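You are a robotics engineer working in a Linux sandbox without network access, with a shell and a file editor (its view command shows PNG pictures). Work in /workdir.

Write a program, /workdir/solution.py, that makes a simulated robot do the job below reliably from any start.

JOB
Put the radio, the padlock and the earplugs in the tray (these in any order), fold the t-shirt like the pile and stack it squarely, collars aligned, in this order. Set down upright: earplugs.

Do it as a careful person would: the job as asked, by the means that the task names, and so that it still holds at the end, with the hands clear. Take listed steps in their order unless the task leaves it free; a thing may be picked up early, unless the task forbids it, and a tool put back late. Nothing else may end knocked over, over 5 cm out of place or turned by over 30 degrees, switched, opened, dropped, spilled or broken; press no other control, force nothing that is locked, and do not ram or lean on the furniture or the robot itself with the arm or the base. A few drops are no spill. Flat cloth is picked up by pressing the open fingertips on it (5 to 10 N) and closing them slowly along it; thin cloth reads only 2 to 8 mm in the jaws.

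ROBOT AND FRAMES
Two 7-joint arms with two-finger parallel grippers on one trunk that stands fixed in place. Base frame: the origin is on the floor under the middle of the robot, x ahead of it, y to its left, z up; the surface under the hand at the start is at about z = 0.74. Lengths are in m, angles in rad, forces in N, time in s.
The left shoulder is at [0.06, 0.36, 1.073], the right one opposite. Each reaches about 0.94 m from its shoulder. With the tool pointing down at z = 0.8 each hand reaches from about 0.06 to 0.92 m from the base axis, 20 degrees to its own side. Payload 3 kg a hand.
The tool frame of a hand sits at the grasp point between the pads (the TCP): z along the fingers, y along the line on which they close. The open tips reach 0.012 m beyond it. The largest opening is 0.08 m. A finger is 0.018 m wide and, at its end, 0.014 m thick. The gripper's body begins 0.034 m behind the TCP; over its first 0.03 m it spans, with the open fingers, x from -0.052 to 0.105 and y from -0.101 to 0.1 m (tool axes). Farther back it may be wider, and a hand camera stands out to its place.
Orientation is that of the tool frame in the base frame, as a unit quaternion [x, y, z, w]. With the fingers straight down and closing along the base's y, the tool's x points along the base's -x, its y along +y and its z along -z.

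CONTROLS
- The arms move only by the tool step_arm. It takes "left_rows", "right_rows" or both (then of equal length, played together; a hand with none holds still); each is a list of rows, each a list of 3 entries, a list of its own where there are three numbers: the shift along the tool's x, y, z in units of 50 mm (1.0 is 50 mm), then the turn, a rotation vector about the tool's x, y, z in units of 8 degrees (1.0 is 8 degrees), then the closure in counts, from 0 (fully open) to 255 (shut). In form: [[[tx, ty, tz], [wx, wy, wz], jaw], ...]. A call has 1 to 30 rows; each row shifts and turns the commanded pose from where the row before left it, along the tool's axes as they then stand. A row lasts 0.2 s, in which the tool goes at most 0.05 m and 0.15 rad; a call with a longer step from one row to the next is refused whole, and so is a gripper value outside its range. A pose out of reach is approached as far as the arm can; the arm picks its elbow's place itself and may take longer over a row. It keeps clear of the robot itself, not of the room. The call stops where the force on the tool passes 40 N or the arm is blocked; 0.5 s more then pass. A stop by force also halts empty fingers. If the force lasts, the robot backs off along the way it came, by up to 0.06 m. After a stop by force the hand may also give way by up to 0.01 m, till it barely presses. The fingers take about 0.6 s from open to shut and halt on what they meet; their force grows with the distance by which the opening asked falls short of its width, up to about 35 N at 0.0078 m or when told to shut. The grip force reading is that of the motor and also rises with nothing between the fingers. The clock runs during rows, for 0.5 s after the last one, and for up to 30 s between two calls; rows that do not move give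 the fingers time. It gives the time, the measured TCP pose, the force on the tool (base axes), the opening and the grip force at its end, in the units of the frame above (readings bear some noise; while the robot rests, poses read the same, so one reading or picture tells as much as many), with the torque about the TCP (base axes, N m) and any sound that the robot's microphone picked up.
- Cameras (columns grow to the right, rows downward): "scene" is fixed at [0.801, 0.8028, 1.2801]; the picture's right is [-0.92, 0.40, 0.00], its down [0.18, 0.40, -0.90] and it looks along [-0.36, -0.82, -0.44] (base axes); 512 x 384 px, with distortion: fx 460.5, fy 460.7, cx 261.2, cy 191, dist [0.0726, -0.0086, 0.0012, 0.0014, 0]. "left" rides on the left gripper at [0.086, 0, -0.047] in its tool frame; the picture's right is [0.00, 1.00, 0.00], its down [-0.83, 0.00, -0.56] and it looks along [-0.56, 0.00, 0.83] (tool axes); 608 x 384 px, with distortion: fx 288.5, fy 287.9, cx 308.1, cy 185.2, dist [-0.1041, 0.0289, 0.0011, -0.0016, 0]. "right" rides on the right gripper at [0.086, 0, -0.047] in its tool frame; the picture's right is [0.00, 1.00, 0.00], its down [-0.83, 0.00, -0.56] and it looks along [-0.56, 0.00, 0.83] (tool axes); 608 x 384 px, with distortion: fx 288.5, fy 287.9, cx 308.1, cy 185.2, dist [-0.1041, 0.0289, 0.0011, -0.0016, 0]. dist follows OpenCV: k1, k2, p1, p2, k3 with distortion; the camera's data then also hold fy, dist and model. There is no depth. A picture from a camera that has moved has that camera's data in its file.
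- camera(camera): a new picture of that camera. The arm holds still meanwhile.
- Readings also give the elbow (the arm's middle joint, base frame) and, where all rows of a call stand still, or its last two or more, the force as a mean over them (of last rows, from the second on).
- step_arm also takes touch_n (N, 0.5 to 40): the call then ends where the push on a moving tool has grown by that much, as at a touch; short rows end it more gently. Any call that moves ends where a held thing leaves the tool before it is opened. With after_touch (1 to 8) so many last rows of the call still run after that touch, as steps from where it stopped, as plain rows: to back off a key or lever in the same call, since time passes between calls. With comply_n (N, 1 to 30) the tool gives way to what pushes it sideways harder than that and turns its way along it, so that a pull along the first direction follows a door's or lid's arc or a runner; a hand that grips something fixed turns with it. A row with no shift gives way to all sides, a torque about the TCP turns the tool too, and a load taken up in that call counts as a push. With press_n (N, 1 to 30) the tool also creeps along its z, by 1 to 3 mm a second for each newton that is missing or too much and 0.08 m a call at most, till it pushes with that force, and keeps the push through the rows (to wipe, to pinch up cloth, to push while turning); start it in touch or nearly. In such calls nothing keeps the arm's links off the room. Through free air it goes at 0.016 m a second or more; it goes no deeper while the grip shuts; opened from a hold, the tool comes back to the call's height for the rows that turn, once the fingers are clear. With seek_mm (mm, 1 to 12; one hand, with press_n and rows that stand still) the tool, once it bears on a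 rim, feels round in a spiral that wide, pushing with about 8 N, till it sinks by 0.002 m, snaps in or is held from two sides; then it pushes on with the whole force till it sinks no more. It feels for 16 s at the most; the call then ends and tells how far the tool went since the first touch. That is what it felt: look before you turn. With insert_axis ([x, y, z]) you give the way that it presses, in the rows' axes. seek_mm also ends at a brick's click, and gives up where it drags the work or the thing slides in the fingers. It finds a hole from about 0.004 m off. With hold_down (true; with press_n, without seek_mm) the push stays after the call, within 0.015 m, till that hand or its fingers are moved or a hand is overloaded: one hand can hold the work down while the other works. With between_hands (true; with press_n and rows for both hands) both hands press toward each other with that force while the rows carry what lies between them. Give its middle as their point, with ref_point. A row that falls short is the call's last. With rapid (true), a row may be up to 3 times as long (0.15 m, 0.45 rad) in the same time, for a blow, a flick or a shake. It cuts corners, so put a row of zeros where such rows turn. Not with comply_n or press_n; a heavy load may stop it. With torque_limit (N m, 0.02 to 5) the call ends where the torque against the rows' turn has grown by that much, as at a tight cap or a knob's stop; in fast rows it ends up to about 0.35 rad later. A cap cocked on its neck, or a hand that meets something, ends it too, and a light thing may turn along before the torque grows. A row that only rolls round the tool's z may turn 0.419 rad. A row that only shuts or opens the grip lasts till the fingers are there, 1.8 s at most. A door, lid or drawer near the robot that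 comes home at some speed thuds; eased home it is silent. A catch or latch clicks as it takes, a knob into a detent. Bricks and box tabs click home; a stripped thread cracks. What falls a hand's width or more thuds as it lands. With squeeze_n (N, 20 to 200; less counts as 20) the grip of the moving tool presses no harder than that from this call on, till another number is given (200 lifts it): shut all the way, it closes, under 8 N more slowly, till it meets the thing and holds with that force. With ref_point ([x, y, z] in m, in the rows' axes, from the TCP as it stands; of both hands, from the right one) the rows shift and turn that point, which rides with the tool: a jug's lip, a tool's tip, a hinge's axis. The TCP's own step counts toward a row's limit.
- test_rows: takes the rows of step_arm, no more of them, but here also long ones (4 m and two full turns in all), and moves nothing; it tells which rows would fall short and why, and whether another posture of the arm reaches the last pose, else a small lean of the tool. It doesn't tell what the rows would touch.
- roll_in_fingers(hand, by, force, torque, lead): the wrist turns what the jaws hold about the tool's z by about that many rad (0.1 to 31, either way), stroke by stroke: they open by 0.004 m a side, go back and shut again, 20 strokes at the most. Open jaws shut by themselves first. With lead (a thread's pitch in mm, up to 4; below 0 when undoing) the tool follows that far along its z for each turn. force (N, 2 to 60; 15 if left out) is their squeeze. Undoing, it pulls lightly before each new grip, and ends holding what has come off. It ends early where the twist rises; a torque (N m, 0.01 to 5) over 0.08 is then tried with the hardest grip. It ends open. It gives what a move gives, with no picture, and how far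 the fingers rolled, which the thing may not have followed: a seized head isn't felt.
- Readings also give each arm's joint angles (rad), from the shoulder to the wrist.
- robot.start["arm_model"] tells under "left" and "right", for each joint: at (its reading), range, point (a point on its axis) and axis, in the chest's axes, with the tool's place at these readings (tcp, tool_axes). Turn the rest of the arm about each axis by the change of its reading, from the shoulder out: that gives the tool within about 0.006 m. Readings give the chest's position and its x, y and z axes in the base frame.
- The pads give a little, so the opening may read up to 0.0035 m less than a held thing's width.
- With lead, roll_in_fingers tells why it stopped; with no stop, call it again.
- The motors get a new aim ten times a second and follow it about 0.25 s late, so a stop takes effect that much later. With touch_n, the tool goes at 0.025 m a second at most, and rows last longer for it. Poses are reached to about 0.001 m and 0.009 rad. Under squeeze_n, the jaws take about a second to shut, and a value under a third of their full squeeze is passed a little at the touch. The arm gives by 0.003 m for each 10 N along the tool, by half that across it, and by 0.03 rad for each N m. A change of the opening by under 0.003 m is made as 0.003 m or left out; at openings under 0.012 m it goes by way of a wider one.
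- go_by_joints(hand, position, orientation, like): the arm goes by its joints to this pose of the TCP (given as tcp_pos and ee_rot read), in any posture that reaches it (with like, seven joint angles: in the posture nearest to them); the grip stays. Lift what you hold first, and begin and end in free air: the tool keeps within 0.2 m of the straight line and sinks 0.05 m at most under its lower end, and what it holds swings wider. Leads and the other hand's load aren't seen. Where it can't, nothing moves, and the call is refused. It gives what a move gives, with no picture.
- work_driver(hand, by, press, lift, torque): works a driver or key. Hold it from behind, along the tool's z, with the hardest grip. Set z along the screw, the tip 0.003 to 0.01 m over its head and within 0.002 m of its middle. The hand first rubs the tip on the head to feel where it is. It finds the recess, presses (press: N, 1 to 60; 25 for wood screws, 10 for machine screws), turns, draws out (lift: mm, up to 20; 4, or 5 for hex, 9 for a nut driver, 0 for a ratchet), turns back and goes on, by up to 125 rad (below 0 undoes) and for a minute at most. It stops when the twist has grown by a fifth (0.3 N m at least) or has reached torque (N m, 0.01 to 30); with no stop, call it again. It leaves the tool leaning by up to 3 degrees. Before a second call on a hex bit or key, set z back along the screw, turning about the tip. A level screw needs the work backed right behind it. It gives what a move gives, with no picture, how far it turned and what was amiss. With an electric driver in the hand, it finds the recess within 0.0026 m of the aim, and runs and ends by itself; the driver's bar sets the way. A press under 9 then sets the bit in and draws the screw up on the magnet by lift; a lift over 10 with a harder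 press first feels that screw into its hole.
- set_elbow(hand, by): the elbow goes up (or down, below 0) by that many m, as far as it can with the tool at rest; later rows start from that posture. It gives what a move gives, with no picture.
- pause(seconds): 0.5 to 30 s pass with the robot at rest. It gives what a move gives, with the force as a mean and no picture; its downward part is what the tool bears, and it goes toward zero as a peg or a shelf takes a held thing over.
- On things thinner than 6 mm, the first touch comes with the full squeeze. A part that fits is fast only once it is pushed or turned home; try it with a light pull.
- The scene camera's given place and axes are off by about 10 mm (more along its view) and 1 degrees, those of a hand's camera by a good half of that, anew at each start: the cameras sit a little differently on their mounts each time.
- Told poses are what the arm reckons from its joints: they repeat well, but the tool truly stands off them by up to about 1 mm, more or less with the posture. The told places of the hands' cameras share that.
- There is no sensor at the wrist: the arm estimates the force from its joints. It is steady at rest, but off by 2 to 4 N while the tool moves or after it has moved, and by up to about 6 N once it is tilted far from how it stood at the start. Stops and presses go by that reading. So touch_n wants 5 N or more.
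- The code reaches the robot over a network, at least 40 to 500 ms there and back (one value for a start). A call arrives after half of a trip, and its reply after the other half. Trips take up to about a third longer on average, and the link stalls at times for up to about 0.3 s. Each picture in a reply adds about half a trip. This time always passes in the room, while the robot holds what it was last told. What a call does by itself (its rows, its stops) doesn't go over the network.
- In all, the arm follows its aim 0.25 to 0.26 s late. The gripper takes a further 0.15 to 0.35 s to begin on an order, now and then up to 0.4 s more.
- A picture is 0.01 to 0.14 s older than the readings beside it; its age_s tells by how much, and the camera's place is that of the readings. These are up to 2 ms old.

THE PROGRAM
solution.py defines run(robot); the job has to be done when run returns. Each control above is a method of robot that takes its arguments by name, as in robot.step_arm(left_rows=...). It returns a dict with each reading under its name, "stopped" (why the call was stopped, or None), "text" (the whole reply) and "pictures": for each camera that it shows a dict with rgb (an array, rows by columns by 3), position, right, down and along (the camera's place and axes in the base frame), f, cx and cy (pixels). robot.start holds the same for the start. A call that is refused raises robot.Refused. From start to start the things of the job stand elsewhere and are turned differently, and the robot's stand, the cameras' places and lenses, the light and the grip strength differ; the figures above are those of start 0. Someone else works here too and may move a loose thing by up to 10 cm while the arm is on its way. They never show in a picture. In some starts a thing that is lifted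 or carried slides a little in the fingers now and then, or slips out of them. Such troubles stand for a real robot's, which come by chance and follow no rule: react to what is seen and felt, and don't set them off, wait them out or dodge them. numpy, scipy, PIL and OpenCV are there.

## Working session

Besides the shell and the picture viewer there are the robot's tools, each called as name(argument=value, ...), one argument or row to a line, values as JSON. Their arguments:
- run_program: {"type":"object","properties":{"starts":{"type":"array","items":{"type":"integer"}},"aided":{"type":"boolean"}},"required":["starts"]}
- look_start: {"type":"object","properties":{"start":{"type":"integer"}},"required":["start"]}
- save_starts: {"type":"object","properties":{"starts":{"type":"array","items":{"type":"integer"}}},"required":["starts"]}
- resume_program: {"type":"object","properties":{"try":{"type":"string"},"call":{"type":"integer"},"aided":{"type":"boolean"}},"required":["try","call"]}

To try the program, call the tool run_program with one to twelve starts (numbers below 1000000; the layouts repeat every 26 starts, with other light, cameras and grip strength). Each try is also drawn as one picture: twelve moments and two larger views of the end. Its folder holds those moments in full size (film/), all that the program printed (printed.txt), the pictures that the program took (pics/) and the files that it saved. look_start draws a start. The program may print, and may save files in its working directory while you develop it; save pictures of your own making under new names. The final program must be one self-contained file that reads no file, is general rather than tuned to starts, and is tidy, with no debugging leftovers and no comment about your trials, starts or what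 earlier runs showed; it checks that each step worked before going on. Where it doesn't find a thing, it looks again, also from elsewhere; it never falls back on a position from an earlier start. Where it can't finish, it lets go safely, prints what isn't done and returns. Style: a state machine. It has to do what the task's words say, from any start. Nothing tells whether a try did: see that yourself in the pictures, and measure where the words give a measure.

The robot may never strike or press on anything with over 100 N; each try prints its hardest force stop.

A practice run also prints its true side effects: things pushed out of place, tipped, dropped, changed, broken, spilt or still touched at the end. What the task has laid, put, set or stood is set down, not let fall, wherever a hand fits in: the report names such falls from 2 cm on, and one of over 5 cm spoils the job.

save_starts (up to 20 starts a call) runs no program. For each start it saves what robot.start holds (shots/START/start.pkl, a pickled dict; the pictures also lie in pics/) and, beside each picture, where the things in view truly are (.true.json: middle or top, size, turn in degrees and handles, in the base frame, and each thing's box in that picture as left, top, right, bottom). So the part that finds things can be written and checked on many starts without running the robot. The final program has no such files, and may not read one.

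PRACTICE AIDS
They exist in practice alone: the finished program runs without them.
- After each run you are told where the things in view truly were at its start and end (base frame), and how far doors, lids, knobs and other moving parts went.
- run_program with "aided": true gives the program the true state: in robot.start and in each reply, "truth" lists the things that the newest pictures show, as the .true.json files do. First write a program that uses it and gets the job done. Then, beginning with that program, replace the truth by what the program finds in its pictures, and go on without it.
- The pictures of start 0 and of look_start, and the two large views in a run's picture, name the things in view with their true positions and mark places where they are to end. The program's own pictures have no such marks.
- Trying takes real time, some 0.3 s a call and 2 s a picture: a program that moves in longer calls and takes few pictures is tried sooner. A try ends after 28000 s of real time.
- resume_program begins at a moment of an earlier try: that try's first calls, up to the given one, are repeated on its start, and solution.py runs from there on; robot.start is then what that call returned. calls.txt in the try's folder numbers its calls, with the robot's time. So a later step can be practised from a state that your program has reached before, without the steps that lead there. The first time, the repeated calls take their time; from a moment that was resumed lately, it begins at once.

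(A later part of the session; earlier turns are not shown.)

```bash
cd /workdir && cat src/a_head.py src/c_arm.py
```

```text
"""Put the radio, padlock and earplugs in the tray, then fold the t-shirt and stack it on the pile."""
import itertools
import math
import time
from collections import Counter

import cv2
import numpy as np
from scipy import ndimage
from scipy.optimize import least_squares, minimize
from scipy.spatial.transform import Rotation

HANDS = ("left", "right")
OTHER = {"left": "right", "right": "left"}
SIDE = {"left": 1.0, "right": -1.0}
TABLE_Z = 0.74
UP = np.array([0.0, 0.0, 1.0])
FINGERS_DOWN = np.diag([-1.0, 1.0, -1.0])
QUARTER = math.pi / 2


class Trouble(Exception):
    """A step could not be carried out."""


# ---------------------------------------------------------------- geometry

def turn(vector):
    """Rotation matrix of a rotation vector."""
    x, y, z = vector
    angle = math.sqrt(x * x + y * y + z * z)
    if angle < 1e-15:
        return np.eye(3)
    k = np.array([[0.0, -z, y], [z, 0.0, -x], [-y, x, 0.0]]) / angle
    return np.eye(3) + math.sin(angle) * k + (1 - math.cos(angle)) * (k @ k)


def turn_vector(matrix):
    return Rotation.from_matrix(matrix).as_rotvec()


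def wrap(angle, period=2 * math.pi):
    return (angle + period / 2) % period - period / 2


def heading(angle):
    return np.array([math.cos(angle), math.sin(angle)])


def angle_of(v):
    return math.atan2(v[1], v[0])


def unit(v):
    return np.asarray(v, float) / max(np.linalg.norm(v), 1e-9)


def left_of(v):
    return np.array([-v[1], v[0]])


def at(xy, height):
    """The point over xy at a height above the table."""
    return np.array([xy[0], xy[1], TABLE_Z + height])


def pose(xy, height, yaw=0.0, pitch=0.0, roll=0.0):
    """Fingers down, the camera looking along yaw; pitch swings the fingers the way it looks, roll to its left."""
    return np.array([xy[0], xy[1], TABLE_Z + height, yaw, pitch, roll])


def aimed(xy, height, yaw, pitch):
    """The pose from which the hand's camera has a place on the table in the middle of its picture."""
    ahead = -0.086 * math.cos(pitch) - 0.047 * math.sin(pitch)
    ahead += (height + 0.047 * math.cos(pitch) - 0.086 * math.sin(pitch)) * math.tan(pitch + 0.54)
    return pose(xy - ahead * heading(yaw), height, yaw, pitch)


def raised(p, height):
    """The same pose at another height above the table."""
    return np.r_[p[:2], TABLE_Z + height, p[3:]]


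def tool_axes(p):
    return turn((0, 0, p[3])) @ turn((p[5], -p[4], 0)) @ FINGERS_DOWN


def rectangle(centre, angle, half):
    along = heading(angle)
    return np.array([centre + i * half[0] * along + j * half[1] * left_of(along)
                     for i, j in ((1, 1), (-1, 1), (-1, -1), (1, -1))])


def disk(radius):
    r = max(1, int(round(radius)))
    return cv2.getStructuringElement(cv2.MORPH_ELLIPSE, (2 * r + 1, 2 * r + 1))


def opened(mask, radius):
    return cv2.morphologyEx(mask.astype(np.uint8), cv2.MORPH_OPEN, disk(radius)) > 0


def closed(mask, radius):
    return cv2.morphologyEx(mask.astype(np.uint8), cv2.MORPH_CLOSE, disk(radius)) > 0


def grown(mask, radius):
    return cv2.distanceTransform((~mask).astype(np.uint8), cv2.DIST_L2, 5) <= radius + 0.01


def shrunk(mask, radius):
    return ~grown(~mask, radius)


def filled(mask):
    outlines, _ = cv2.findContours(mask.astype(np.uint8), cv2.RETR_EXTERNAL, cv2.CHAIN_APPROX_SIMPLE)
    return cv2.drawContours(np.zeros(mask.shape, np.uint8), outlines, -1, 1, cv2.FILLED) > 0


def hull(mask):
    outline = cv2.convexHull(cv2.findNonZero(mask.astype(np.uint8)))
    return cv2.fillConvexPoly(np.zeros(mask.shape, np.uint8), outline, 1) > 0


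def blobs(mask, least=1):
    """The connected parts of a mask with at least so many pixels, largest first."""
    count, labels, stats, _ = cv2.connectedComponentsWithStats(mask.astype(np.uint8))
    order = sorted(range(1, count), key=lambda i: -stats[i, cv2.CC_STAT_AREA])
    return [labels == i for i in order if stats[i, cv2.CC_STAT_AREA] >= least]



# ---------------------------------------------------------------- arms

class Arm:
    """One arm's kinematics, to foresee whether it reaches a pose and where its links will pass."""

    SPAN = 0.692
    HAND_BALLS = np.array([(x, y, -0.05, 0.017) for x in (-0.017, 0.017) for y in (-0.086, 0.086)]
                          + [(0, y, -0.08, 0.032) for y in (-0.07, 0.07)]
                          + [(0.088, 0, -0.055, 0.022), (-0.032, 0, -0.058, 0.024), (0.05, 0, -0.125, 0.04),
                             (0, 0, -0.14, 0.055), (0, 0, -0.207, 0.062), (0, 0, -0.255, 0.05)])

    def __init__(self, model, chest, chest_axes):
        chest, chest_axes = np.array(chest), np.array(chest_axes)
        self.zero, self.limits = np.array(model["at"]), np.array(model["range"])
        self.points = chest + np.array(model["point"]) @ chest_axes
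        self.axes = np.array([unit(a) for a in np.array(model["axis"]) @ chest_axes])
        self.tcp = chest + np.array(model["tcp"]) @ chest_axes
        self.tool = (np.array(model["tool_axes"]) @ chest_axes).T
        self.shoulder = self.points[1]
        self.cross = np.array([np.cross(np.eye(3), a) for a in self.axes])

    def forward(self, joints):
        """The TCP, the tool's axes, and a point on and the direction of each joint's axis."""
        angles = (joints - self.zero)[:, None, None]
        turns = np.eye(3) + np.sin(angles) * self.cross + (1 - np.cos(angles)) * (self.cross @ self.cross)
        rotation, shift = np.eye(3), np.zeros(3)
        points, axes = np.empty((7, 3)), np.empty((7, 3))
        for i in range(7):
            points[i], axes[i] = rotation @ self.points[i] + shift, rotation @ self.axes[i]
            rotation = rotation @ turns[i]
            shift = points[i] - rotation @ self.points[i]
        return rotation @ self.tcp + shift, rotation @ self.tool, points, axes

    def advance(self, joints, goal, free=np.ones(7), rounds=5):
        """The joints after the least motion of the free ones to a pose, and the arm's balls there; or None."""
        axes_wanted = tool_axes(goal)
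        for _ in range(rounds):
            tcp, tool, points, axes = self.forward(joints)
            spin = axes_wanted @ tool.T
            error = np.r_[goal[:3] - tcp, 0.5 * (spin - spin.T)[[2, 0, 1], [1, 2, 0]]]
            if np.abs(error).max() < 0.002:
                inside = (joints > self.limits[:, 0] - 0.005) & (joints < self.limits[:, 1] + 0.005)
                return (joints, self.balls(tcp, tool, points, axes)) if inside.all() else None
            jacobian = np.r_[np.cross(axes, tcp - points).T, axes.T] * free
            step = jacobian.T @ np.linalg.solve(jacobian @ jacobian.T + 1e-4 * np.eye(6), error)
            joints = joints + step * min(1.0, 0.5 / np.abs(step).max())
        return None

    def posture(self, goal, twist=0.0):
        """Joints for a pose with the elbow up, twisted to the left by so much; or None."""
        bearing = angle_of(goal[:2] - self.shoulder[:2])
        seed = np.array([bearing + twist, 0.3, -twist, 1.9, 0.0, 0.9, goal[3] - bearing])
        seed[[0, 2, 6]] *= np.sign(self.axes[[0, 2, 6], 2])
        reached = self.advance(seed, goal, np.array([1, 1, 0, 1, 1, 1, 1]), 20)
        return reached and reached[0]

    def balls(self, tcp, tool, points, axes):
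        """Balls (x, y, z, radius) that wrap the hand, the forearm and the elbow."""
        elbow, wrist = points[3], points[5]
        links = [(*elbow - 0.04 * axes[3], 0.07), (*elbow + 0.04 * axes[3], 0.07), (*(2 * elbow + wrist) / 3, 0.075),
                 (*wrist, 0.065), (*wrist - 0.075 * axes[5], 0.056), (*(elbow + 2 * wrist) / 3 - 0.07 * axes[5], 0.05)]
        return np.r_[np.c_[tcp + self.HAND_BALLS[:, :3] @ tool.T, self.HAND_BALLS[:, 3]], links]

    def wrist(self, places, p):
        """Where the wrist's centre and its bulge would be with the TCP at these places, turned like pose p."""
        along = tool_axes(p)[:, 2]
        flange = places - 0.207 * along
        back = self.shoulder - flange
        back -= (back @ along)[..., None] * along
        back /= np.linalg.norm(back, axis=-1, keepdims=True)
        return flange + 0.088 * back, flange + 0.088 * back + 0.075 * back @ np.cross(np.eye(3), along)

    def span(self, p):
        """How far the wrist's centre is from the shoulder in a pose."""
        return np.linalg.norm(self.wrist(p[:3], p)[0] - self.shoulder)

    def fits(self, places, p, walls):
        """A quick guess at whether the arm has reach and room with its TCP at these places."""
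        centre, bulge = self.wrist(places, p)
        roomy = [bulge[..., :2] @ normal - offset > 0.065 for normal, offset in walls]
        return np.all(roomy + [np.linalg.norm(centre - self.shoulder, axis=-1) < self.SPAN], 0)

    def leaned(self, p):
        """The pose with the fingers swung outward by as little as brings it within reach."""
        if self.span(p) <= self.SPAN:
            return p
        outward = np.r_[0, 0, 0, 0, heading(angle_of(p[:2] - self.shoulder[:2]) - p[3])]
        low, high = 0.0, 1.25
        for _ in range(9):
            middle = (low + high) / 2
            low, high = (low, middle) if self.span(p + middle * outward) <= self.SPAN else (middle, high)
        return p + high * outward

    def lean(self, p):
        """By how much the fingers have to swing outward to reach a pose."""
        return np.linalg.norm(self.leaned(p) - p)

    def yaws(self, xy, yaw, period=2 * math.pi):
        """All yaws equal to this one up to the period that the last joint can take over xy."""
        bearing = angle_of(np.asarray(xy) - self.shoulder[:2])
        low, high = np.sort(self.limits[6] * self.axes[6, 2] / abs(self.axes[6, 2])) + bearing
        first = low + 0.1 + (yaw - low - 0.1) % period
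        return list(np.arange(first, high - 0.1, period))


class Body:
    """Both arms: their readings, their moves and their cameras."""

    def __init__(self, robot):
        self.robot, self.reply = robot, robot.start
        start = robot.start
        self.arms = {h: Arm(start["arm_model"][h], start["chest position"], start["chest axes"]) for h in HANDS}
        self.jaws = {h: self.counts(self.gap(h)) for h in HANDS}
        self.mounts = {h: np.zeros(6) for h in HANDS}
        self.greens = dict.fromkeys(HANDS)
        self.walls = []

    @staticmethod
    def counts(opening):
        return int(np.clip(round(255 * (1 - opening / 0.08)), 0, 255))

    def gap(self, hand):
        return self.reply[hand + "_finger_gap"]

    def joints(self, hand):
        return np.array(self.reply[hand + "_joint angles"], float)

    def axes(self, hand):
        return Rotation.from_quat(self.reply[hand + "_ee_rot"]).as_matrix()

    def pose(self, hand):
        axes = self.axes(hand)
        lean = unit(axes[:2, 2]) * math.acos(np.clip(-axes[2, 2], -1, 1))
        yaw = angle_of((turn((lean[1], -lean[0], 0)).T @ axes @ FINGERS_DOWN)[:, 0])
        arm = self.arms[hand]
        rough = (angle_of(self.reply[hand + "_tcp_pos"][:2] - arm.shoulder[:2])
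                 + self.joints(hand)[6] * np.sign(arm.axes[6, 2]))
        yaw = rough + wrap(yaw - rough)
        return np.r_[self.reply[hand + "_tcp_pos"], yaw, lean @ heading(yaw), lean @ left_of(heading(yaw))]

    def balls(self, hand):
        """Balls round the arm as it stands, with one for the fingers."""
        arm = self.arms[hand]
        return np.r_[arm.balls(*arm.forward(self.joints(hand))), [(*self.pose(hand)[:3], 0.02 + self.gap(hand) / 2)]]

    def view(self, picture, hand):
        view = View(picture, hand, self.gap(hand), self.greens[hand])
        view.mount(self.mounts[hand])
        for ball in self.balls(OTHER[hand]):
            view.hide_ball(ball[:3], ball[3] + 0.015)
        self.greens[hand] = view.green
        return view

    def look(self, hand):
        return self.view(self.robot.camera(camera=hand)["pictures"][hand], hand)

    def sample(self, paths, shift, spin, lean=True, starts=None):
        """Cut the hands' paths, which have equally many waypoints, into common steps no longer than given."""
        hands = list(paths)
        corners = np.array([[(starts or {}).get(h, self.pose(h)), *paths[h]] for h in hands]).swapaxes(0, 1)

        def cost(a, b):
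            gap = b - a
            return max(np.linalg.norm(gap[:, :3], axis=1).max() / shift, np.linalg.norm(gap[:, 3:], axis=1).max() / spin)

        def fitted(poses):
            return np.array([self.arms[h].leaned(p) for h, p in zip(hands, poses)]) if lean else poses

        steps, last = [], corners[0]
        for goal in corners[1:]:
            first, goal = last, fitted(goal)
            count = max(1, math.ceil(cost(first, goal) - 1e-6))
            for share in np.arange(1, count + 1) / count:
                here = fitted(first + (goal - first) * share)
                parts = max(1, math.ceil(cost(last, here) - 1e-6))
                steps += [last + (here - last) * i / parts for i in range(1, parts + 1)]
                last = here
        return {h: [s[i] for s in steps] for i, h in enumerate(hands)}

    def foresee(self, hand, path, start=None, lean=True, solids=()):
        """The least room left to walls and solids along a path, and the pose and joints at its end."""
        first, joints = start or (self.pose(hand), self.joints(hand))
        steps = self.sample({hand: path}, 0.05, 0.25, lean, {hand: first})[hand]
        rooms = []
        for step in [first] + steps:
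            reached = self.arms[hand].advance(joints, step)
            if reached is None:
                return -1.0, None
            joints, balls = reached
            rooms.append(self.room(balls, solids))
        return self.least(rooms), (steps[-1], joints)

    @staticmethod
    def least(rooms):
        """The least of these rooms, but for a first stretch on which the arm only gets out of a tight place."""
        first = next((i for i in range(1, len(rooms)) if rooms[i] < rooms[i - 1] - 0.001), len(rooms) - 1)
        return min(rooms[first:])

    def room(self, balls, solids):
        """The least room between balls and the table, the walls with what may hang on them, and solids."""
        bottoms = balls[:, 2] - balls[:, 3] - TABLE_Z
        trim = np.where(balls[:, 2] + balls[:, 3] > TABLE_Z + 0.11, 0.018, -0.008)
        return min([bottoms.min() + 0.003]
                   + [(balls[:, :2] @ normal - offset - balls[:, 3] - trim).min() for normal, offset in self.walls]
                   + [np.maximum(s.distance(balls[:, :2]) - balls[:, 3], bottoms - s.height + 0.007).min() for s in solids])

    def posture(self, hand, goal, twist, solids):
        """Joints for a pose in which the arm is clear of walls and solids; or None."""
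        arm = self.arms[hand]
        joints = arm.posture(goal, twist)
        return None if joints is None or self.room(arm.balls(*arm.forward(joints)), solids) < 0.01 else joints

    def play(self, steps, jaws, **options):
        """Send the steps as rows; tell whether the hands got to the last one."""
        count = len(next(iter(steps.values())))
        for first in range(0, count, 30):
            rows = {}
            for hand, poses in steps.items():
                place, axes = self.pose(hand)[:3], self.axes(hand)
                rows[hand + "_rows"] = []
                for p, jaw in zip(poses[first:first + 30], jaws[hand][first:]):
                    shift, spin = axes.T @ (p[:3] - place), turn_vector(axes.T @ tool_axes(p))
                    rows[hand + "_rows"].append([(shift / 0.05).tolist(), (spin / math.radians(8)).tolist(), int(jaw)])
                    place, axes, self.jaws[hand] = p[:3], tool_axes(p), int(jaw)
            self.reply = self.robot.step_arm(**rows, **options)
            ends = {h: poses[:first + 30][-1] for h, poses in steps.items()}
            if self.reply["stopped"] or any(np.linalg.norm(self.pose(h)[:3] - p[:3]) > 0.007
                                            or abs(self.pose(h)[3] - p[3]) > 0.06 for h, p in ends.items()):
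                return False
        return True

    def move(self, paths, speed=0.22, spin=0.68, opening=None, lean=True, **options):
        """Move the hands along their waypoints together; tell whether they arrived."""
        steps = self.sample(paths, 0.2 * speed, 0.2 * spin, lean)
        if speed > 0.22 or spin > 0.68:
            options["rapid"] = True
        jaws = {h: [self.jaws[h] if opening is None else self.counts(opening)] * len(steps[h]) for h in steps}
        return self.play(steps, jaws, **options)

    def travel(self, paths, **options):
        """A move through free air, which has to arrive."""
        if not self.move(paths, **options):
            raise Trouble(f"the arm did not get there ({self.reply['stopped'] or 'out of reach'})")

    def swing_room(self, hand, joints, solids=()):
        """The least room on the way to these joints when all of them turn evenly."""
        arm, first = self.arms[hand], self.joints(hand)
        way = np.linspace(first, joints, 3 + int(np.abs(joints - first).max() / 0.25))
        return self.least([self.room(arm.balls(*arm.forward(q)), solids) for q in way])

    def swing(self, hand, goal, joints):
        """Go to a pose by the joints, in the posture given."""
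        self.reply = self.robot.go_by_joints(hand=hand, position=goal[:3].tolist(), like=joints.tolist(),
                                             orientation=Rotation.from_matrix(tool_axes(goal)).as_quat().tolist())
        if self.reply["stopped"] or np.linalg.norm(self.pose(hand)[:3] - goal[:3]) > 0.01:
            raise Trouble(f"the arm did not get there ({self.reply['stopped']})")

    def grip(self, openings, rows=1, **options):
        self.jaws.update({h: self.counts(width) for h, width in openings.items()})
        still = {h + "_rows": [[[0, 0, 0], [0, 0, 0], self.jaws[h]]] * rows for h in openings}
        self.reply = self.robot.step_arm(**still, **options)
```

```bash
cd /workdir && cat src/k_shirt.py
```

```text
    # ------------------------------------------------------------ the t-shirt: opening it out

    def lane(self, half):
        """The middle and the half width of the free strip between tray and pile that is nearest to straight ahead."""
        low, high = self.table.across(self.tray.corners).max(), self.table.across(self.pile.corners).min()
        half = min(half, (high - low) / 2)
        return float(np.clip(0.0, low + half, high - half)), half

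    def spot(self, deep, across):
        """A place on the table, counted from its edge or, where that is very near, from the hands' nearest work."""
        return self.table.place(deep + max(0.0, 0.36 - self.table.edge), across)

    def pair(self, across, *stations):
        """Paths for both hands, facing each other, through stations of depth, half distance and height."""
        return {h: [pose(self.spot(deep, across + SIDE[h] * half), height, self.table.yaw - SIDE[h] * QUARTER)
                    for deep, half, height in stations] for h in HANDS}

    def see(self, views, height=0.004):
        return Shirt(views, self.table, self.spot(0.25, self.lane(1.0)[0]), [self.tray, self.pile], height)

    def overview(self):
        """The t-shirt as both hands see it from high up."""
        body, middle = self.body, self.lane(0.3)[0]
        low = [h for h in HANDS if body.pose(h)[2] < TABLE_Z + 0.12]
        if low:
            body.travel({h: [raised(body.pose(h), 0.13)] for h in low})
        deep = max(0.13, self.table.deep(self.sheet.centre if self.sheet else self.spot(0.26, 0)) - 0.13)
        goals = {h: pose(self.table.place(deep, middle + SIDE[h] * 0.175), 0.45, self.table.yaw, -0.3) for h in HANDS}
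        if self.heap is not None or not body.move({h: [p] for h, p in goals.items()}, speed=0.4, spin=1.6, opening=0.08):
            for hand in sorted(HANDS, key=lambda h: SIDE[h] * body.pose(h)[1]):
                self.go(hand, [goals[hand]])
        return self.see([body.look(h) for h in HANDS], 0.012 if self.sheet or self.packet else 0.005)

    def read_shirt(self):
        """See how the t-shirt lies and choose the step that fits."""
        shirt = self.shirt = self.overview()
        self.packet = shirt.packet() if self.sheet or self.packet else None
        if self.packet:
            return "line_up"
        if self.home and np.linalg.norm(self.home.centre - self.pile.centre) > 0.04:
            return "return_pile"
        self.sheet = self.spread_sheet()
        if self.sheet and shirt.printed() is None:
            return self.next_fold()
        face_up, self.sheet, self.folds = self.sheet is not None, None, 0
        if self.heap or self.tow:
            return "tow_tip"
        if self.table.deep(shirt.outline).min() < 0.009 and self.table.deep(shirt.centre) < 0.26:
            self.goal = 0.07
            return "shift_shirt"
        hem = shirt.body(self.table.inward, 0.12)
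        if hem and abs(hem.half[1] - Shirt.HALF) < 0.022 and not face_up and self.shakes < 3:
            return "shake_out"
        return "take_pair" if self.laid_out else "take_tip"

    def tow_tip(self):
        """Take the tip at the heap's near left and tow it round to the right, so that another tip trails behind.

        A tip beyond the right hand's reach is towed the first part of the way by the left hand.
        """
        table, inward, left, yaw = self.table, self.table.inward, self.table.left, self.table.yaw
        self.park("left")
        if self.tow:
            (tip, middle), into, shift = self.tow, inward, np.zeros(2)
        else:
            tip, into = self.shirt.tip(lambda xy: xy @ unit(left - inward))
            middle = table.place(min(table.deep(self.shirt.centre), max(0.24, 0.62 - table.edge)),
                                 max(table.across(self.shirt.centre), -0.03 if table.edge < 0.42 else 0.01))
            shift = middle - self.shirt.centre
        view = self.overlook(tip, 0.3, ["right"])
        if view:
            tip, into = self.see([view], 0.006).tip(lambda xy: -np.linalg.norm(xy - tip))
        grip, turning = tip + 0.02 * into, middle - 0.2 * inward + 0.03 * left
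        hand = "right" if self.body.arms["right"].lean(pose(grip, 0.017)) < 0.2 else "left"
        self.make_way(hand, grip, turning)
        turned = self.cloth.yaw(hand, [grip], left_of(into), angle_of(into))
        self.cloth.pinch({hand: (pose(grip, 0.017, turned), 0 * into)}, 0.03)
        path = [pose(grip, 0.06, turned), pose(grip + shift, 0.06, turned)]
        if hand == "left":
            path += [pose(turning, 0.06, yaw), pose(turning, 0.022, yaw)]
        else:
            path += [pose(turning, 0.07, yaw), pose(middle - 0.18 * inward - 0.14 * left, 0.07, yaw + 0.8),
                     pose(middle - 0.1 * inward - 0.27 * left, 0.08, yaw + QUARTER)]
        self.heap = None
        try:
            self.cloth.carry({hand: path}, spin=1.0)
        finally:
            self.tow = self.body.pose(hand)[:2], middle
        if hand == "left":
            self.cloth.release([hand])
            return "tow_tip"
        self.tow, self.tail = None, ("left", middle + 0.02 * inward, 0.22, unit(inward + 0.7 * left))
        return "take_second"

    def take_tip(self):
        """Take a near tip with the right hand: on the right, or on the left to turn the print to the table."""
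        table, arm = self.table, self.body.arms["right"]
        way = (1 if self.shirt.printed() else -1) * table.left - table.inward
        tip, into = self.shirt.tip(lambda xy: 0.15 * xy @ way - arm.lean(pose(xy, 0.017)) - (table.deep(xy) < 0.009))
        self.park("left", far=True)
        self.cloth.pinch({"right": self.cloth.tip_grip("right", tip, into, 0.018, table.yaw + 0.8)}, 0.03)
        return "hoist"

    def hoist(self):
        """Let the t-shirt hang from one hand, then trail it toward that hand's side, which lays its lowest tip bare."""
        hand = "right" if self.cloth.holds("right") else "left"
        side, (middle, room) = SIDE[hand], self.lane(0.29)
        self.body.grip({OTHER[hand]: 0.08})
        self.park(OTHER[hand], far=True)
        here, yaw = self.body.pose(hand), self.table.yaw - side * QUARTER
        self.cloth.carry({hand: [raised(here, max(0.35, here[2] - TABLE_Z)),
                                 pose(self.spot(0.19, middle - side * 0.13), 0.58, yaw)]}, spin=1.0)
        self.cloth.carry({hand: [pose(self.spot(0.18, middle + side * 0.03), 0.42, yaw),
                                 pose(self.spot(0.16, middle + side * (room - 0.04)), 0.2, yaw)]})
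        self.tail = OTHER[hand], self.spot(0.17, middle + side * (room - 0.46)), 0.3, -side * self.table.left
        return "take_second"

    def take_second(self):
        """Take the trailing tip with the free hand."""
        hand, above, height, trail = self.tail
        yaw = self.table.yaw - SIDE[hand] * QUARTER
        self.body.travel({hand: [pose(above, height, yaw, -0.15)]}, speed=0.4, spin=1.5, opening=0.08)
        tip, into = self.see([self.body.look(hand)], 0.006).tip(lambda xy: xy @ trail)
        self.cloth.pinch({hand: self.cloth.tip_grip(hand, tip, into, 0.011, yaw)}, 0.028)
        return "open_out"

    def take_pair(self):
        """Where opening out has not laid the hem bare, take the tip that hung lowest and the one farthest from it."""
        table = self.table
        lowest = self.shirt.tip(lambda xy: -0.5 * table.deep(xy) - (table.deep(xy) < 0.009))
        tips = sorted((lowest, self.shirt.tip(lambda xy: np.linalg.norm(xy - lowest[0]))), key=lambda t: -table.across(t[0]))
        self.laid_out = False
        self.cloth.pinch({h: self.cloth.tip_grip(h, *tip, 0.015, table.yaw - SIDE[h] * QUARTER)
                          for h, tip in zip(HANDS, tips)}, 0.03)
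        return "open_out"

    def open_out(self):
        """Let the t-shirt hang between the hands and draw it onto the table, which leaves its hem near and smooth."""
        middle, room = self.lane(0.29)
        half = min(0.23, room - 0.03)
        start = max(-0.04, 0.305 - self.table.edge)
        low = 0.27 if start < -0.025 else 0.365
        start -= self.table.deep(self.spot(0, 0))
        end = self.farthest(middle, start + 0.42, half, 0.05, 0.35)
        self.cloth.carry(self.pair(middle, (0.12, 0.17, 0.25), (start + 0.02, 0.23, 0.4)), speed=0.3, spin=1.0)
        self.cloth.carry(self.pair(middle, (start, 0.23, low), (start + 0.09, 0.23, low - 0.09),
                                   (start + 0.24, half, low / 2 - 0.025), (end, half, 0.05)), speed=0.25)
        self.cloth.release(HANDS)
        self.laid_out, self.shakes = True, 0
        return "read_shirt"

    def shake_out(self):
        """Lift the t-shirt by the corners of its hem and lay it toward the robot, which leaves it flat."""
        box, middle = self.shirt.body(self.table.inward, 0.12), self.lane(0.25)[0]
        self.laid_out, self.shakes = False, self.shakes + 1
        self.cloth.pinch({h: (pose(box.point(0.03 - box.half[0], SIDE[h] * (box.half[1] - 0.022)), 0.017,
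                                   box.angle - SIDE[h] * QUARTER), -box.along) for h in HANDS}, 0.028)
        far = self.farthest(middle, 0.505, 0.155, 0.48, 1.0)
        end = min(0.03, far - 0.46)
        self.cloth.carry(self.pair(middle, (0.12, 0.135, 0.15), (0.2, 0.155, 0.5)), speed=0.3)
        self.cloth.carry(self.pair(middle, (far, 0.155, 0.485)), spin=1.0)
        self.cloth.carry(self.pair(middle, *[(far, 0.155, 0.478)] * 3, (far - 0.15, 0.155, 0.32), (end + 0.05, 0.155, 0.05),
                                   (end, 0.155, 0.022)), spin=1.0)
        self.cloth.release(HANDS)
        return "read_shirt"

    def farthest(self, across, deep, half, height, lean):
        """The depth, up to the given one, that the pair of hands reaches without leaning by more than so much."""
        while deep > 0 and any(self.body.arms[h].lean(path[0]) > lean
                               for h, path in self.pair(across, (deep, half, height)).items()):
            deep -= 0.005
        return deep

    # ------------------------------------------------------------ the t-shirt: folding it

    def spread_sheet(self):
        """The box of the body from hem to collar, where the t-shirt lies spread at full length; else None."""
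        shirt, box = self.shirt, self.sheet
        if box is None:
            box = shirt.body(self.table.inward, 0.19)
            if box is None or abs(box.half[1] - Shirt.HALF) > 0.012:
                return None
        elif self.folds >= 4 and self.overhang() > 0.01:
            box = shirt.midline(box)
        neck, hem = shirt.neck(box), box.point(-box.half[0], 0)
        if neck is None:
            return None
        along = unit(neck - hem)
        near = shirt.reach(neck, -along, np.linspace(-0.05, 0.05, 5))
        overhangs = self.table.deep(neck - near.max() * along) < 0.012
        if near.min() < (0.3 if overhangs else 0.43) or shirt.area < 0.16 * near.min():
            return None
        length = max(2 * box.half[0] if self.sheet else Shirt.LENGTH, near.max()) if overhangs else np.median(near)
        return Solid(neck - length / 2 * along, angle_of(along), (length / 2, Shirt.HALF), 0.0)

    def flap(self):
        """The next part of a side to fold in: that side's hand, where to take the part and where to lay it.

        The sleeves come first, then the hem's corners, which go a little farther in, then whatever still juts out.
        """
        shirt = self.shirt
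        sheet = shirt.midline(self.sheet) if self.folds >= 4 else self.sheet
        hem = Solid(sheet.point(-sheet.half[0], 0), sheet.angle, (0, 0), 0.0)
        outline = hem.local(shirt.outline)
        for part, hand in itertools.product(("sleeve", "corner", "rest") if self.folds < 8 else (), HANDS):
            side = SIDE[hand]
            if part == "sleeve":
                reaches = shirt.reach(hem.centre, side * left_of(hem.along), -side * np.linspace(0.31, 0.37, 5))
                ahead, reach, limit, fold = 0.34, np.median(reaches), 0.14, 0.1
            elif part == "corner":
                ahead, reach = outline[np.argmax(outline @ (-0.9, side))] * (1, side) + (0.016, 0)
                limit, fold = 0.114, 0.085
            else:
                ahead, reach = outline[np.argmax(outline @ (-0.03, side))] * (1, side)
                limit, fold = 0.12 + 0.03 * ahead, 0.092
            if reach > limit:
                width = reach - 0.023
                ahead += max(0.0, 0.014 - self.table.deep(hem.point(ahead, side * width)))
                return hand, hem.point(ahead, side * width), hem.point(ahead, side * min(2 * fold - width, width - 0.06))
        return None

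    def next_fold(self):
        """The hem has to lie on the table for the sides to be folded, and to hang over its edge for the last fold."""
        flap = self.flap()
        if flap and (self.overhang() < 0.03 or self.table.deep(flap[1]) > 0.04):
            return "fold_side"
        self.goal = self.overhang() + 0.015 if flap else -self.setback()
        self.folds = self.folds if flap else max(4, self.folds)
        return "shift_shirt" if self.goal else "fold_half"

    def fold_side(self):
        own, grip, landing = self.flap()
        out, arms = SIDE[own] * left_of(self.sheet.along), self.body.arms
        hand = min(HANDS, key=lambda h: max(arms[h].lean(pose(xy, 0.02)) for xy in (grip, landing)) + 0.3 * (h != own))
        if hand != own:
            self.park(own, far=True)
        yaw = self.cloth.yaw(hand, [grip, landing], out)
        self.folds += 1
        self.cloth.pinch({hand: (pose(grip, 0.017, yaw), out)}, 0.028)
        self.cloth.carry({hand: self.cloth.arc(grip, landing, yaw)}, speed=0.12)
        self.cloth.release([hand])
        return "read_shirt"

    def collar_grips(self):
        """For each hand a grip on its corner at the strip's collar end."""
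        sheet, grips = self.sheet, {}
        for hand in HANDS:
            out = heading(sheet.angle + SIDE[hand] * 0.6)
            grip = self.shirt.corner(heading(sheet.angle + SIDE[hand] * 0.75)) - 0.028 * out
            grips[hand] = pose(grip, 0.017, angle_of(out) - SIDE[hand] * QUARTER, 0.2), out
        return grips

    def overhang(self):
        """By how much the strip's hem reaches past the table's edge."""
        return -self.table.deep(self.sheet.point(-self.sheet.half[0], 0))

    def setback(self):
        """How far to draw the strip back for its hem to hang over the edge and both hands to reach its collar end."""
        grips = self.collar_grips()
        for back in np.arange(0, 0.3, 0.005):
            shift = -back * self.table.inward
            if self.overhang() + back > OVERHANG - 0.015 and all(
                    self.body.arms[h].lean(p + np.r_[0.015 * out + shift, 0, 0, 0, 0]) < 0.03 for h, (p, out) in grips.items()):
                break
        return back and back + 0.02

    def shift_shirt(self):
        """Slide the t-shirt inward or outward, pressing as near to its leading end as can be."""
        table, shirt, sheet = self.table, self.shirt, self.sheet
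        axis, shift = sheet or Solid(shirt.centre, table.yaw, (0, 0), 0.0), self.goal * table.inward
        hand = "left" if table.across(axis.centre) > -0.06 else "right"
        inside = shirt.grid.depth(shirt.mask)
        press = max((axis.point(ahead, 0) for ahead in np.arange(-0.2, 0.1, 0.005)), key=lambda xy: (
            min(table.deep([xy, xy + shift]).min(), 0.07), min(shirt.grid.read(inside, xy), 0.05),
            -max(self.body.arms[hand].lean(pose(p, 0.02)) for p in (xy, xy + shift)), xy @ shift))
        self.park(OTHER[hand])
        self.cloth.slide(hand, [pose(xy, 0, axis.angle) for xy in (press, press + shift)], (0.03 if sheet else 0.05, 0.016), 7)
        self.sheet = sheet and sheet.shifted(shift)
        return "read_shirt"

    def fold_half(self):
        """Fold the collar end over onto the hem, where the collar falls open over the edge; then slide the packet in."""
        strip, grips, inward = self.shirt.midline(self.sheet), self.collar_grips(), self.table.inward
        pull = max(0.0, self.overhang() - OVERHANG - 0.015)
        lift = 0.07 + 0.9 * pull
        self.cloth.pinch(grips, 0.03)
        paths = {}
        for hand, (grip, _) in grips.items():
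            ahead, aside = strip.local(grip[:2])
            aside += SIDE[hand] * 0.005
            arc = self.cloth.arc(strip.point(pull + ahead, aside), strip.point(pull - ahead - 0.01, aside),
                                 grip[3], grip[4], 0.033, 0.75, 9)
            paths[hand] = [pose(strip.point(pull + ahead - 2.6 * lift ** 2, aside), lift, *grip[3:])] + arc[2:]
        self.cloth.carry(paths, speed=0.17)
        self.cloth.release(HANDS)
        self.body.travel({h: [raised(self.body.pose(h), 0.17)] for h in HANDS})
        self.park("right")
        press = strip.point(pull - 0.075, 0)
        shift = (0.225 - self.table.deep(press)) * inward
        self.cloth.slide("left", [pose(xy, 0, strip.angle) for xy in (press, press + shift)])
        self.packet = Solid(strip.point(pull - 0.125, 0) + shift, strip.angle + math.pi, (0.12, 0.105), 0.03)
        return "line_up"

    # ------------------------------------------------------------ the t-shirt: stacking it

    @staticmethod
    def astride(box, ahead, height):
        """Poses for both hands, facing each other across the axis of the packet or the pile."""
        return {h: pose(box.point(ahead, SIDE[h] * 0.078), height, box.angle - SIDE[h] * QUARTER, 0.12) for h in HANDS}

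    def strain(self, poses):
        return max(self.body.arms[h].lean(p) for h, p in poses.items())

    def station(self, pile, margin):
        """Where the packet has to lie for both hands to draw it onto a pile that stands so; None if they cannot."""
        table = self.table
        across = table.across(pile.corners).min() - 0.15 - margin
        station = Solid(table.place(table.deep(pile.corners).max() + 0.03, across), table.yaw, self.packet.half, 0.03)
        roomy = across > table.across(self.tray.corners).max() + 0.17 + margin / 2
        reached = (self.strain(self.astride(station, margin - 0.1, 0.02)) < 0.03
                   and self.strain(self.astride(pile, 0.135 + margin, 0.15)) < 0.5)
        return station if roomy and reached else None

    def berth(self, view):
        """The nearest place at which both hands reach over the pile and to which it can be pushed; or None."""
        pile, table = self.pile, self.table
        if self.station(pile, 0.0):
            return pile
        grid = Grid.around(pile.centre, 0.3, 0.003)
        top = view.top(grid)
        clutter = grid.xy[opened(top.seen & ~top.table, 3) & (pile.distance(grid.xy) > 0.03) & table.covers(grid)]
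        ways = [heading(table.yaw + a) for a in np.radians(np.arange(180, 281, 5))]
        ways = [way for way in ways if self.cloth.can_shove(pile, way, clutter)]
        for length, way in itertools.product(np.arange(0.03, 0.5, 0.01), ways):
            moved = pile.shifted(length * way)
            if (table.deep(moved.centre) > 0.11 and self.station(moved, 0.02)
                    and self.cloth.can_return(moved, unit(self.home.centre - moved.centre))):
                return moved
        return None

    def see_pile(self, height=PILE_HEIGHT):
        view = self.overlook(self.pile.centre, 0.38, ["left"]) or self.body.look("left")
        pile = find_pile([view], self.pile, height)
        if pile is None:
            raise Trouble("the pile does not show as it should")
        self.pile = pile
        return view

    def see_packet(self):
        view = self.overlook(self.packet.centre, 0.36, ["left"]) or self.body.look("left")
        self.shirt = Shirt([view], self.table, self.packet.centre, [self.tray, self.pile], 0.015)
        self.packet = self.shirt.packet()
        if self.packet is None:
            raise Trouble("the folded t-shirt has lost its shape")

    def line_up(self):
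        """Choose the next move that brings the pile within reach of both hands and the packet beside it."""
        self.park("right")
        view = self.see_pile()
        self.home = self.home or self.pile
        berth = self.berth(view)
        if berth is None:
            return "pull_pile"
        self.see_packet()
        station = self.station(berth, 0.02) or self.station(berth, 0.0)
        offset, twist = station.local(self.packet.centre), wrap(station.angle - self.packet.angle)
        if (abs(twist) > 0.2 or not -0.02 < offset[0] < 0.04 or not -0.03 < offset[1] < 0.025
                or self.strain(self.astride(self.packet, -0.105, 0.02)) > 0.05):
            self.goal = station
            return "slide_packet"
        self.goal = berth
        return "stack" if berth is self.pile else "push_pile"

    def slide_packet(self):
        """Twist the packet round, so that its collar points away, and slide it to its station."""
        packet, goal = self.packet, self.goal
        hand = min(HANDS, key=lambda h: np.linalg.norm(self.shoulders[h][:2] - goal.centre))
        outward = goal.centre - self.shoulders[hand][:2]
        offset = goal.local(goal.centre - max(0.0, np.linalg.norm(outward) - 0.765) * unit(outward))
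        twist = wrap(goal.angle - packet.angle)
        yaw = angle_of(outward) - SIDE[hand] * 0.8 - twist / 2
        pivot = packet.centre + max(0.0, 0.17 - self.table.deep(packet.centre)) * self.table.inward
        turning = [pose(pivot, 0, yaw), pose(pivot, 0, yaw + twist)] if abs(twist) > 0.8 else []
        self.make_way(hand, packet.centre, goal.centre)
        self.cloth.slide(hand, [pose(packet.point(*offset), 0, yaw), *turning,
                                pose(goal.point(*offset) + 0.04 * (goal.centre - packet.centre), 0, yaw + 1.03 * twist)])
        self.packet = goal
        return "line_up"

    def pull_pile(self):
        """Draw a pile whose far side is out of reach nearer by pressing on its top, along which the fingers slip."""
        outward = self.pile.centre - self.shoulders["left"][:2]
        way, yaw = -unit(outward), angle_of(outward)
        press = self.pile.centre + max(-0.02, np.linalg.norm(outward) - 0.79) * way
        self.cloth.slide("left", [pose(xy, 0, yaw) for xy in (press, press + 0.11 * way)], (0.06, 0.054), 8, 0.02)
        self.pile = self.pile.shifted(0.06 * way)
        return "line_up"

    def push_pile(self):
        self.pile = self.cloth.shove(self.pile, self.goal.centre - self.pile.centre)
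        return "line_up"

    def stack(self):
        """Lift the packet by its fold, with its open end trailing, and draw it onto the pile over the far edge."""
        packet, pile, grips = self.packet, self.pile, {}
        for hand, grip in self.astride(packet, 0.0, 0.017).items():
            fold = self.shirt.reach(grip[:2], -packet.along, (-0.006, 0, 0.006)).mean()
            grips[hand] = grip - np.r_[(fold - 0.034) * packet.along, 0, 0, 0, 0], -packet.along
        self.body.travel({h: [raised(p, 0.25) + np.r_[SIDE[h] * 0.04 * self.table.left, 0, 0, 0, 0]]
                          for h, (p, _) in grips.items()}, speed=0.35, spin=1.6)
        self.cloth.pinch(grips, 0.047, press=8)

        def over(box, *stations):
            return {h: [self.astride(box, packet.local(grips[h][0][:2])[0] + ahead, height)[h]
                        + np.r_[(left + SIDE[h] * 0.003) * left_of(box.along), 0, 0, 0, 0]
                        for ahead, left, height in stations] for h in HANDS}

        self.cloth.carry(over(packet, (0.01, 0, 0.068), (0.035, 0, 0.12), (0.07, 0, 0.15)), speed=0.15)
        self.cloth.carry(over(pile, (0.225, 0.02, 0.15)), speed=0.15)
        self.cloth.carry(over(pile, (0.13, 0.02, 0.16), (0.045, 0.01, 0.15), (0.0, 0, 0.1), (-0.028, 0, 0.072)), speed=0.12)
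        self.cloth.release(HANDS, 0.04)
        self.body.travel({h: [raised(self.body.pose(h), 0.2)] for h in HANDS}, speed=0.15)
        return "check_stack"

    def check_stack(self):
        """See whether the t-shirt covers the pile squarely, with its collar the same way."""
        under = self.pile
        self.park("right")
        self.see_pile(STACK_HEIGHT)
        overlap = np.abs(under.local(self.pile.corners)).max(0) - under.half
        self.stacked = overlap.max() < 0.033 and abs(wrap(self.pile.angle - under.angle)) < 0.2
        self.ending = True
        return "return_pile"

    def return_pile(self):
        """Push the pile, with or without the t-shirt on it, back to where it stood."""
        shift = self.home.centre - self.pile.centre
        if np.linalg.norm(shift) < 0.022:
            return "finish" if self.ending else "read_shirt"
        self.park("right")
        self.pile = self.cloth.shove(self.pile, shift, tall=True)
        self.see_pile(self.pile.height)
        return "return_pile"
```

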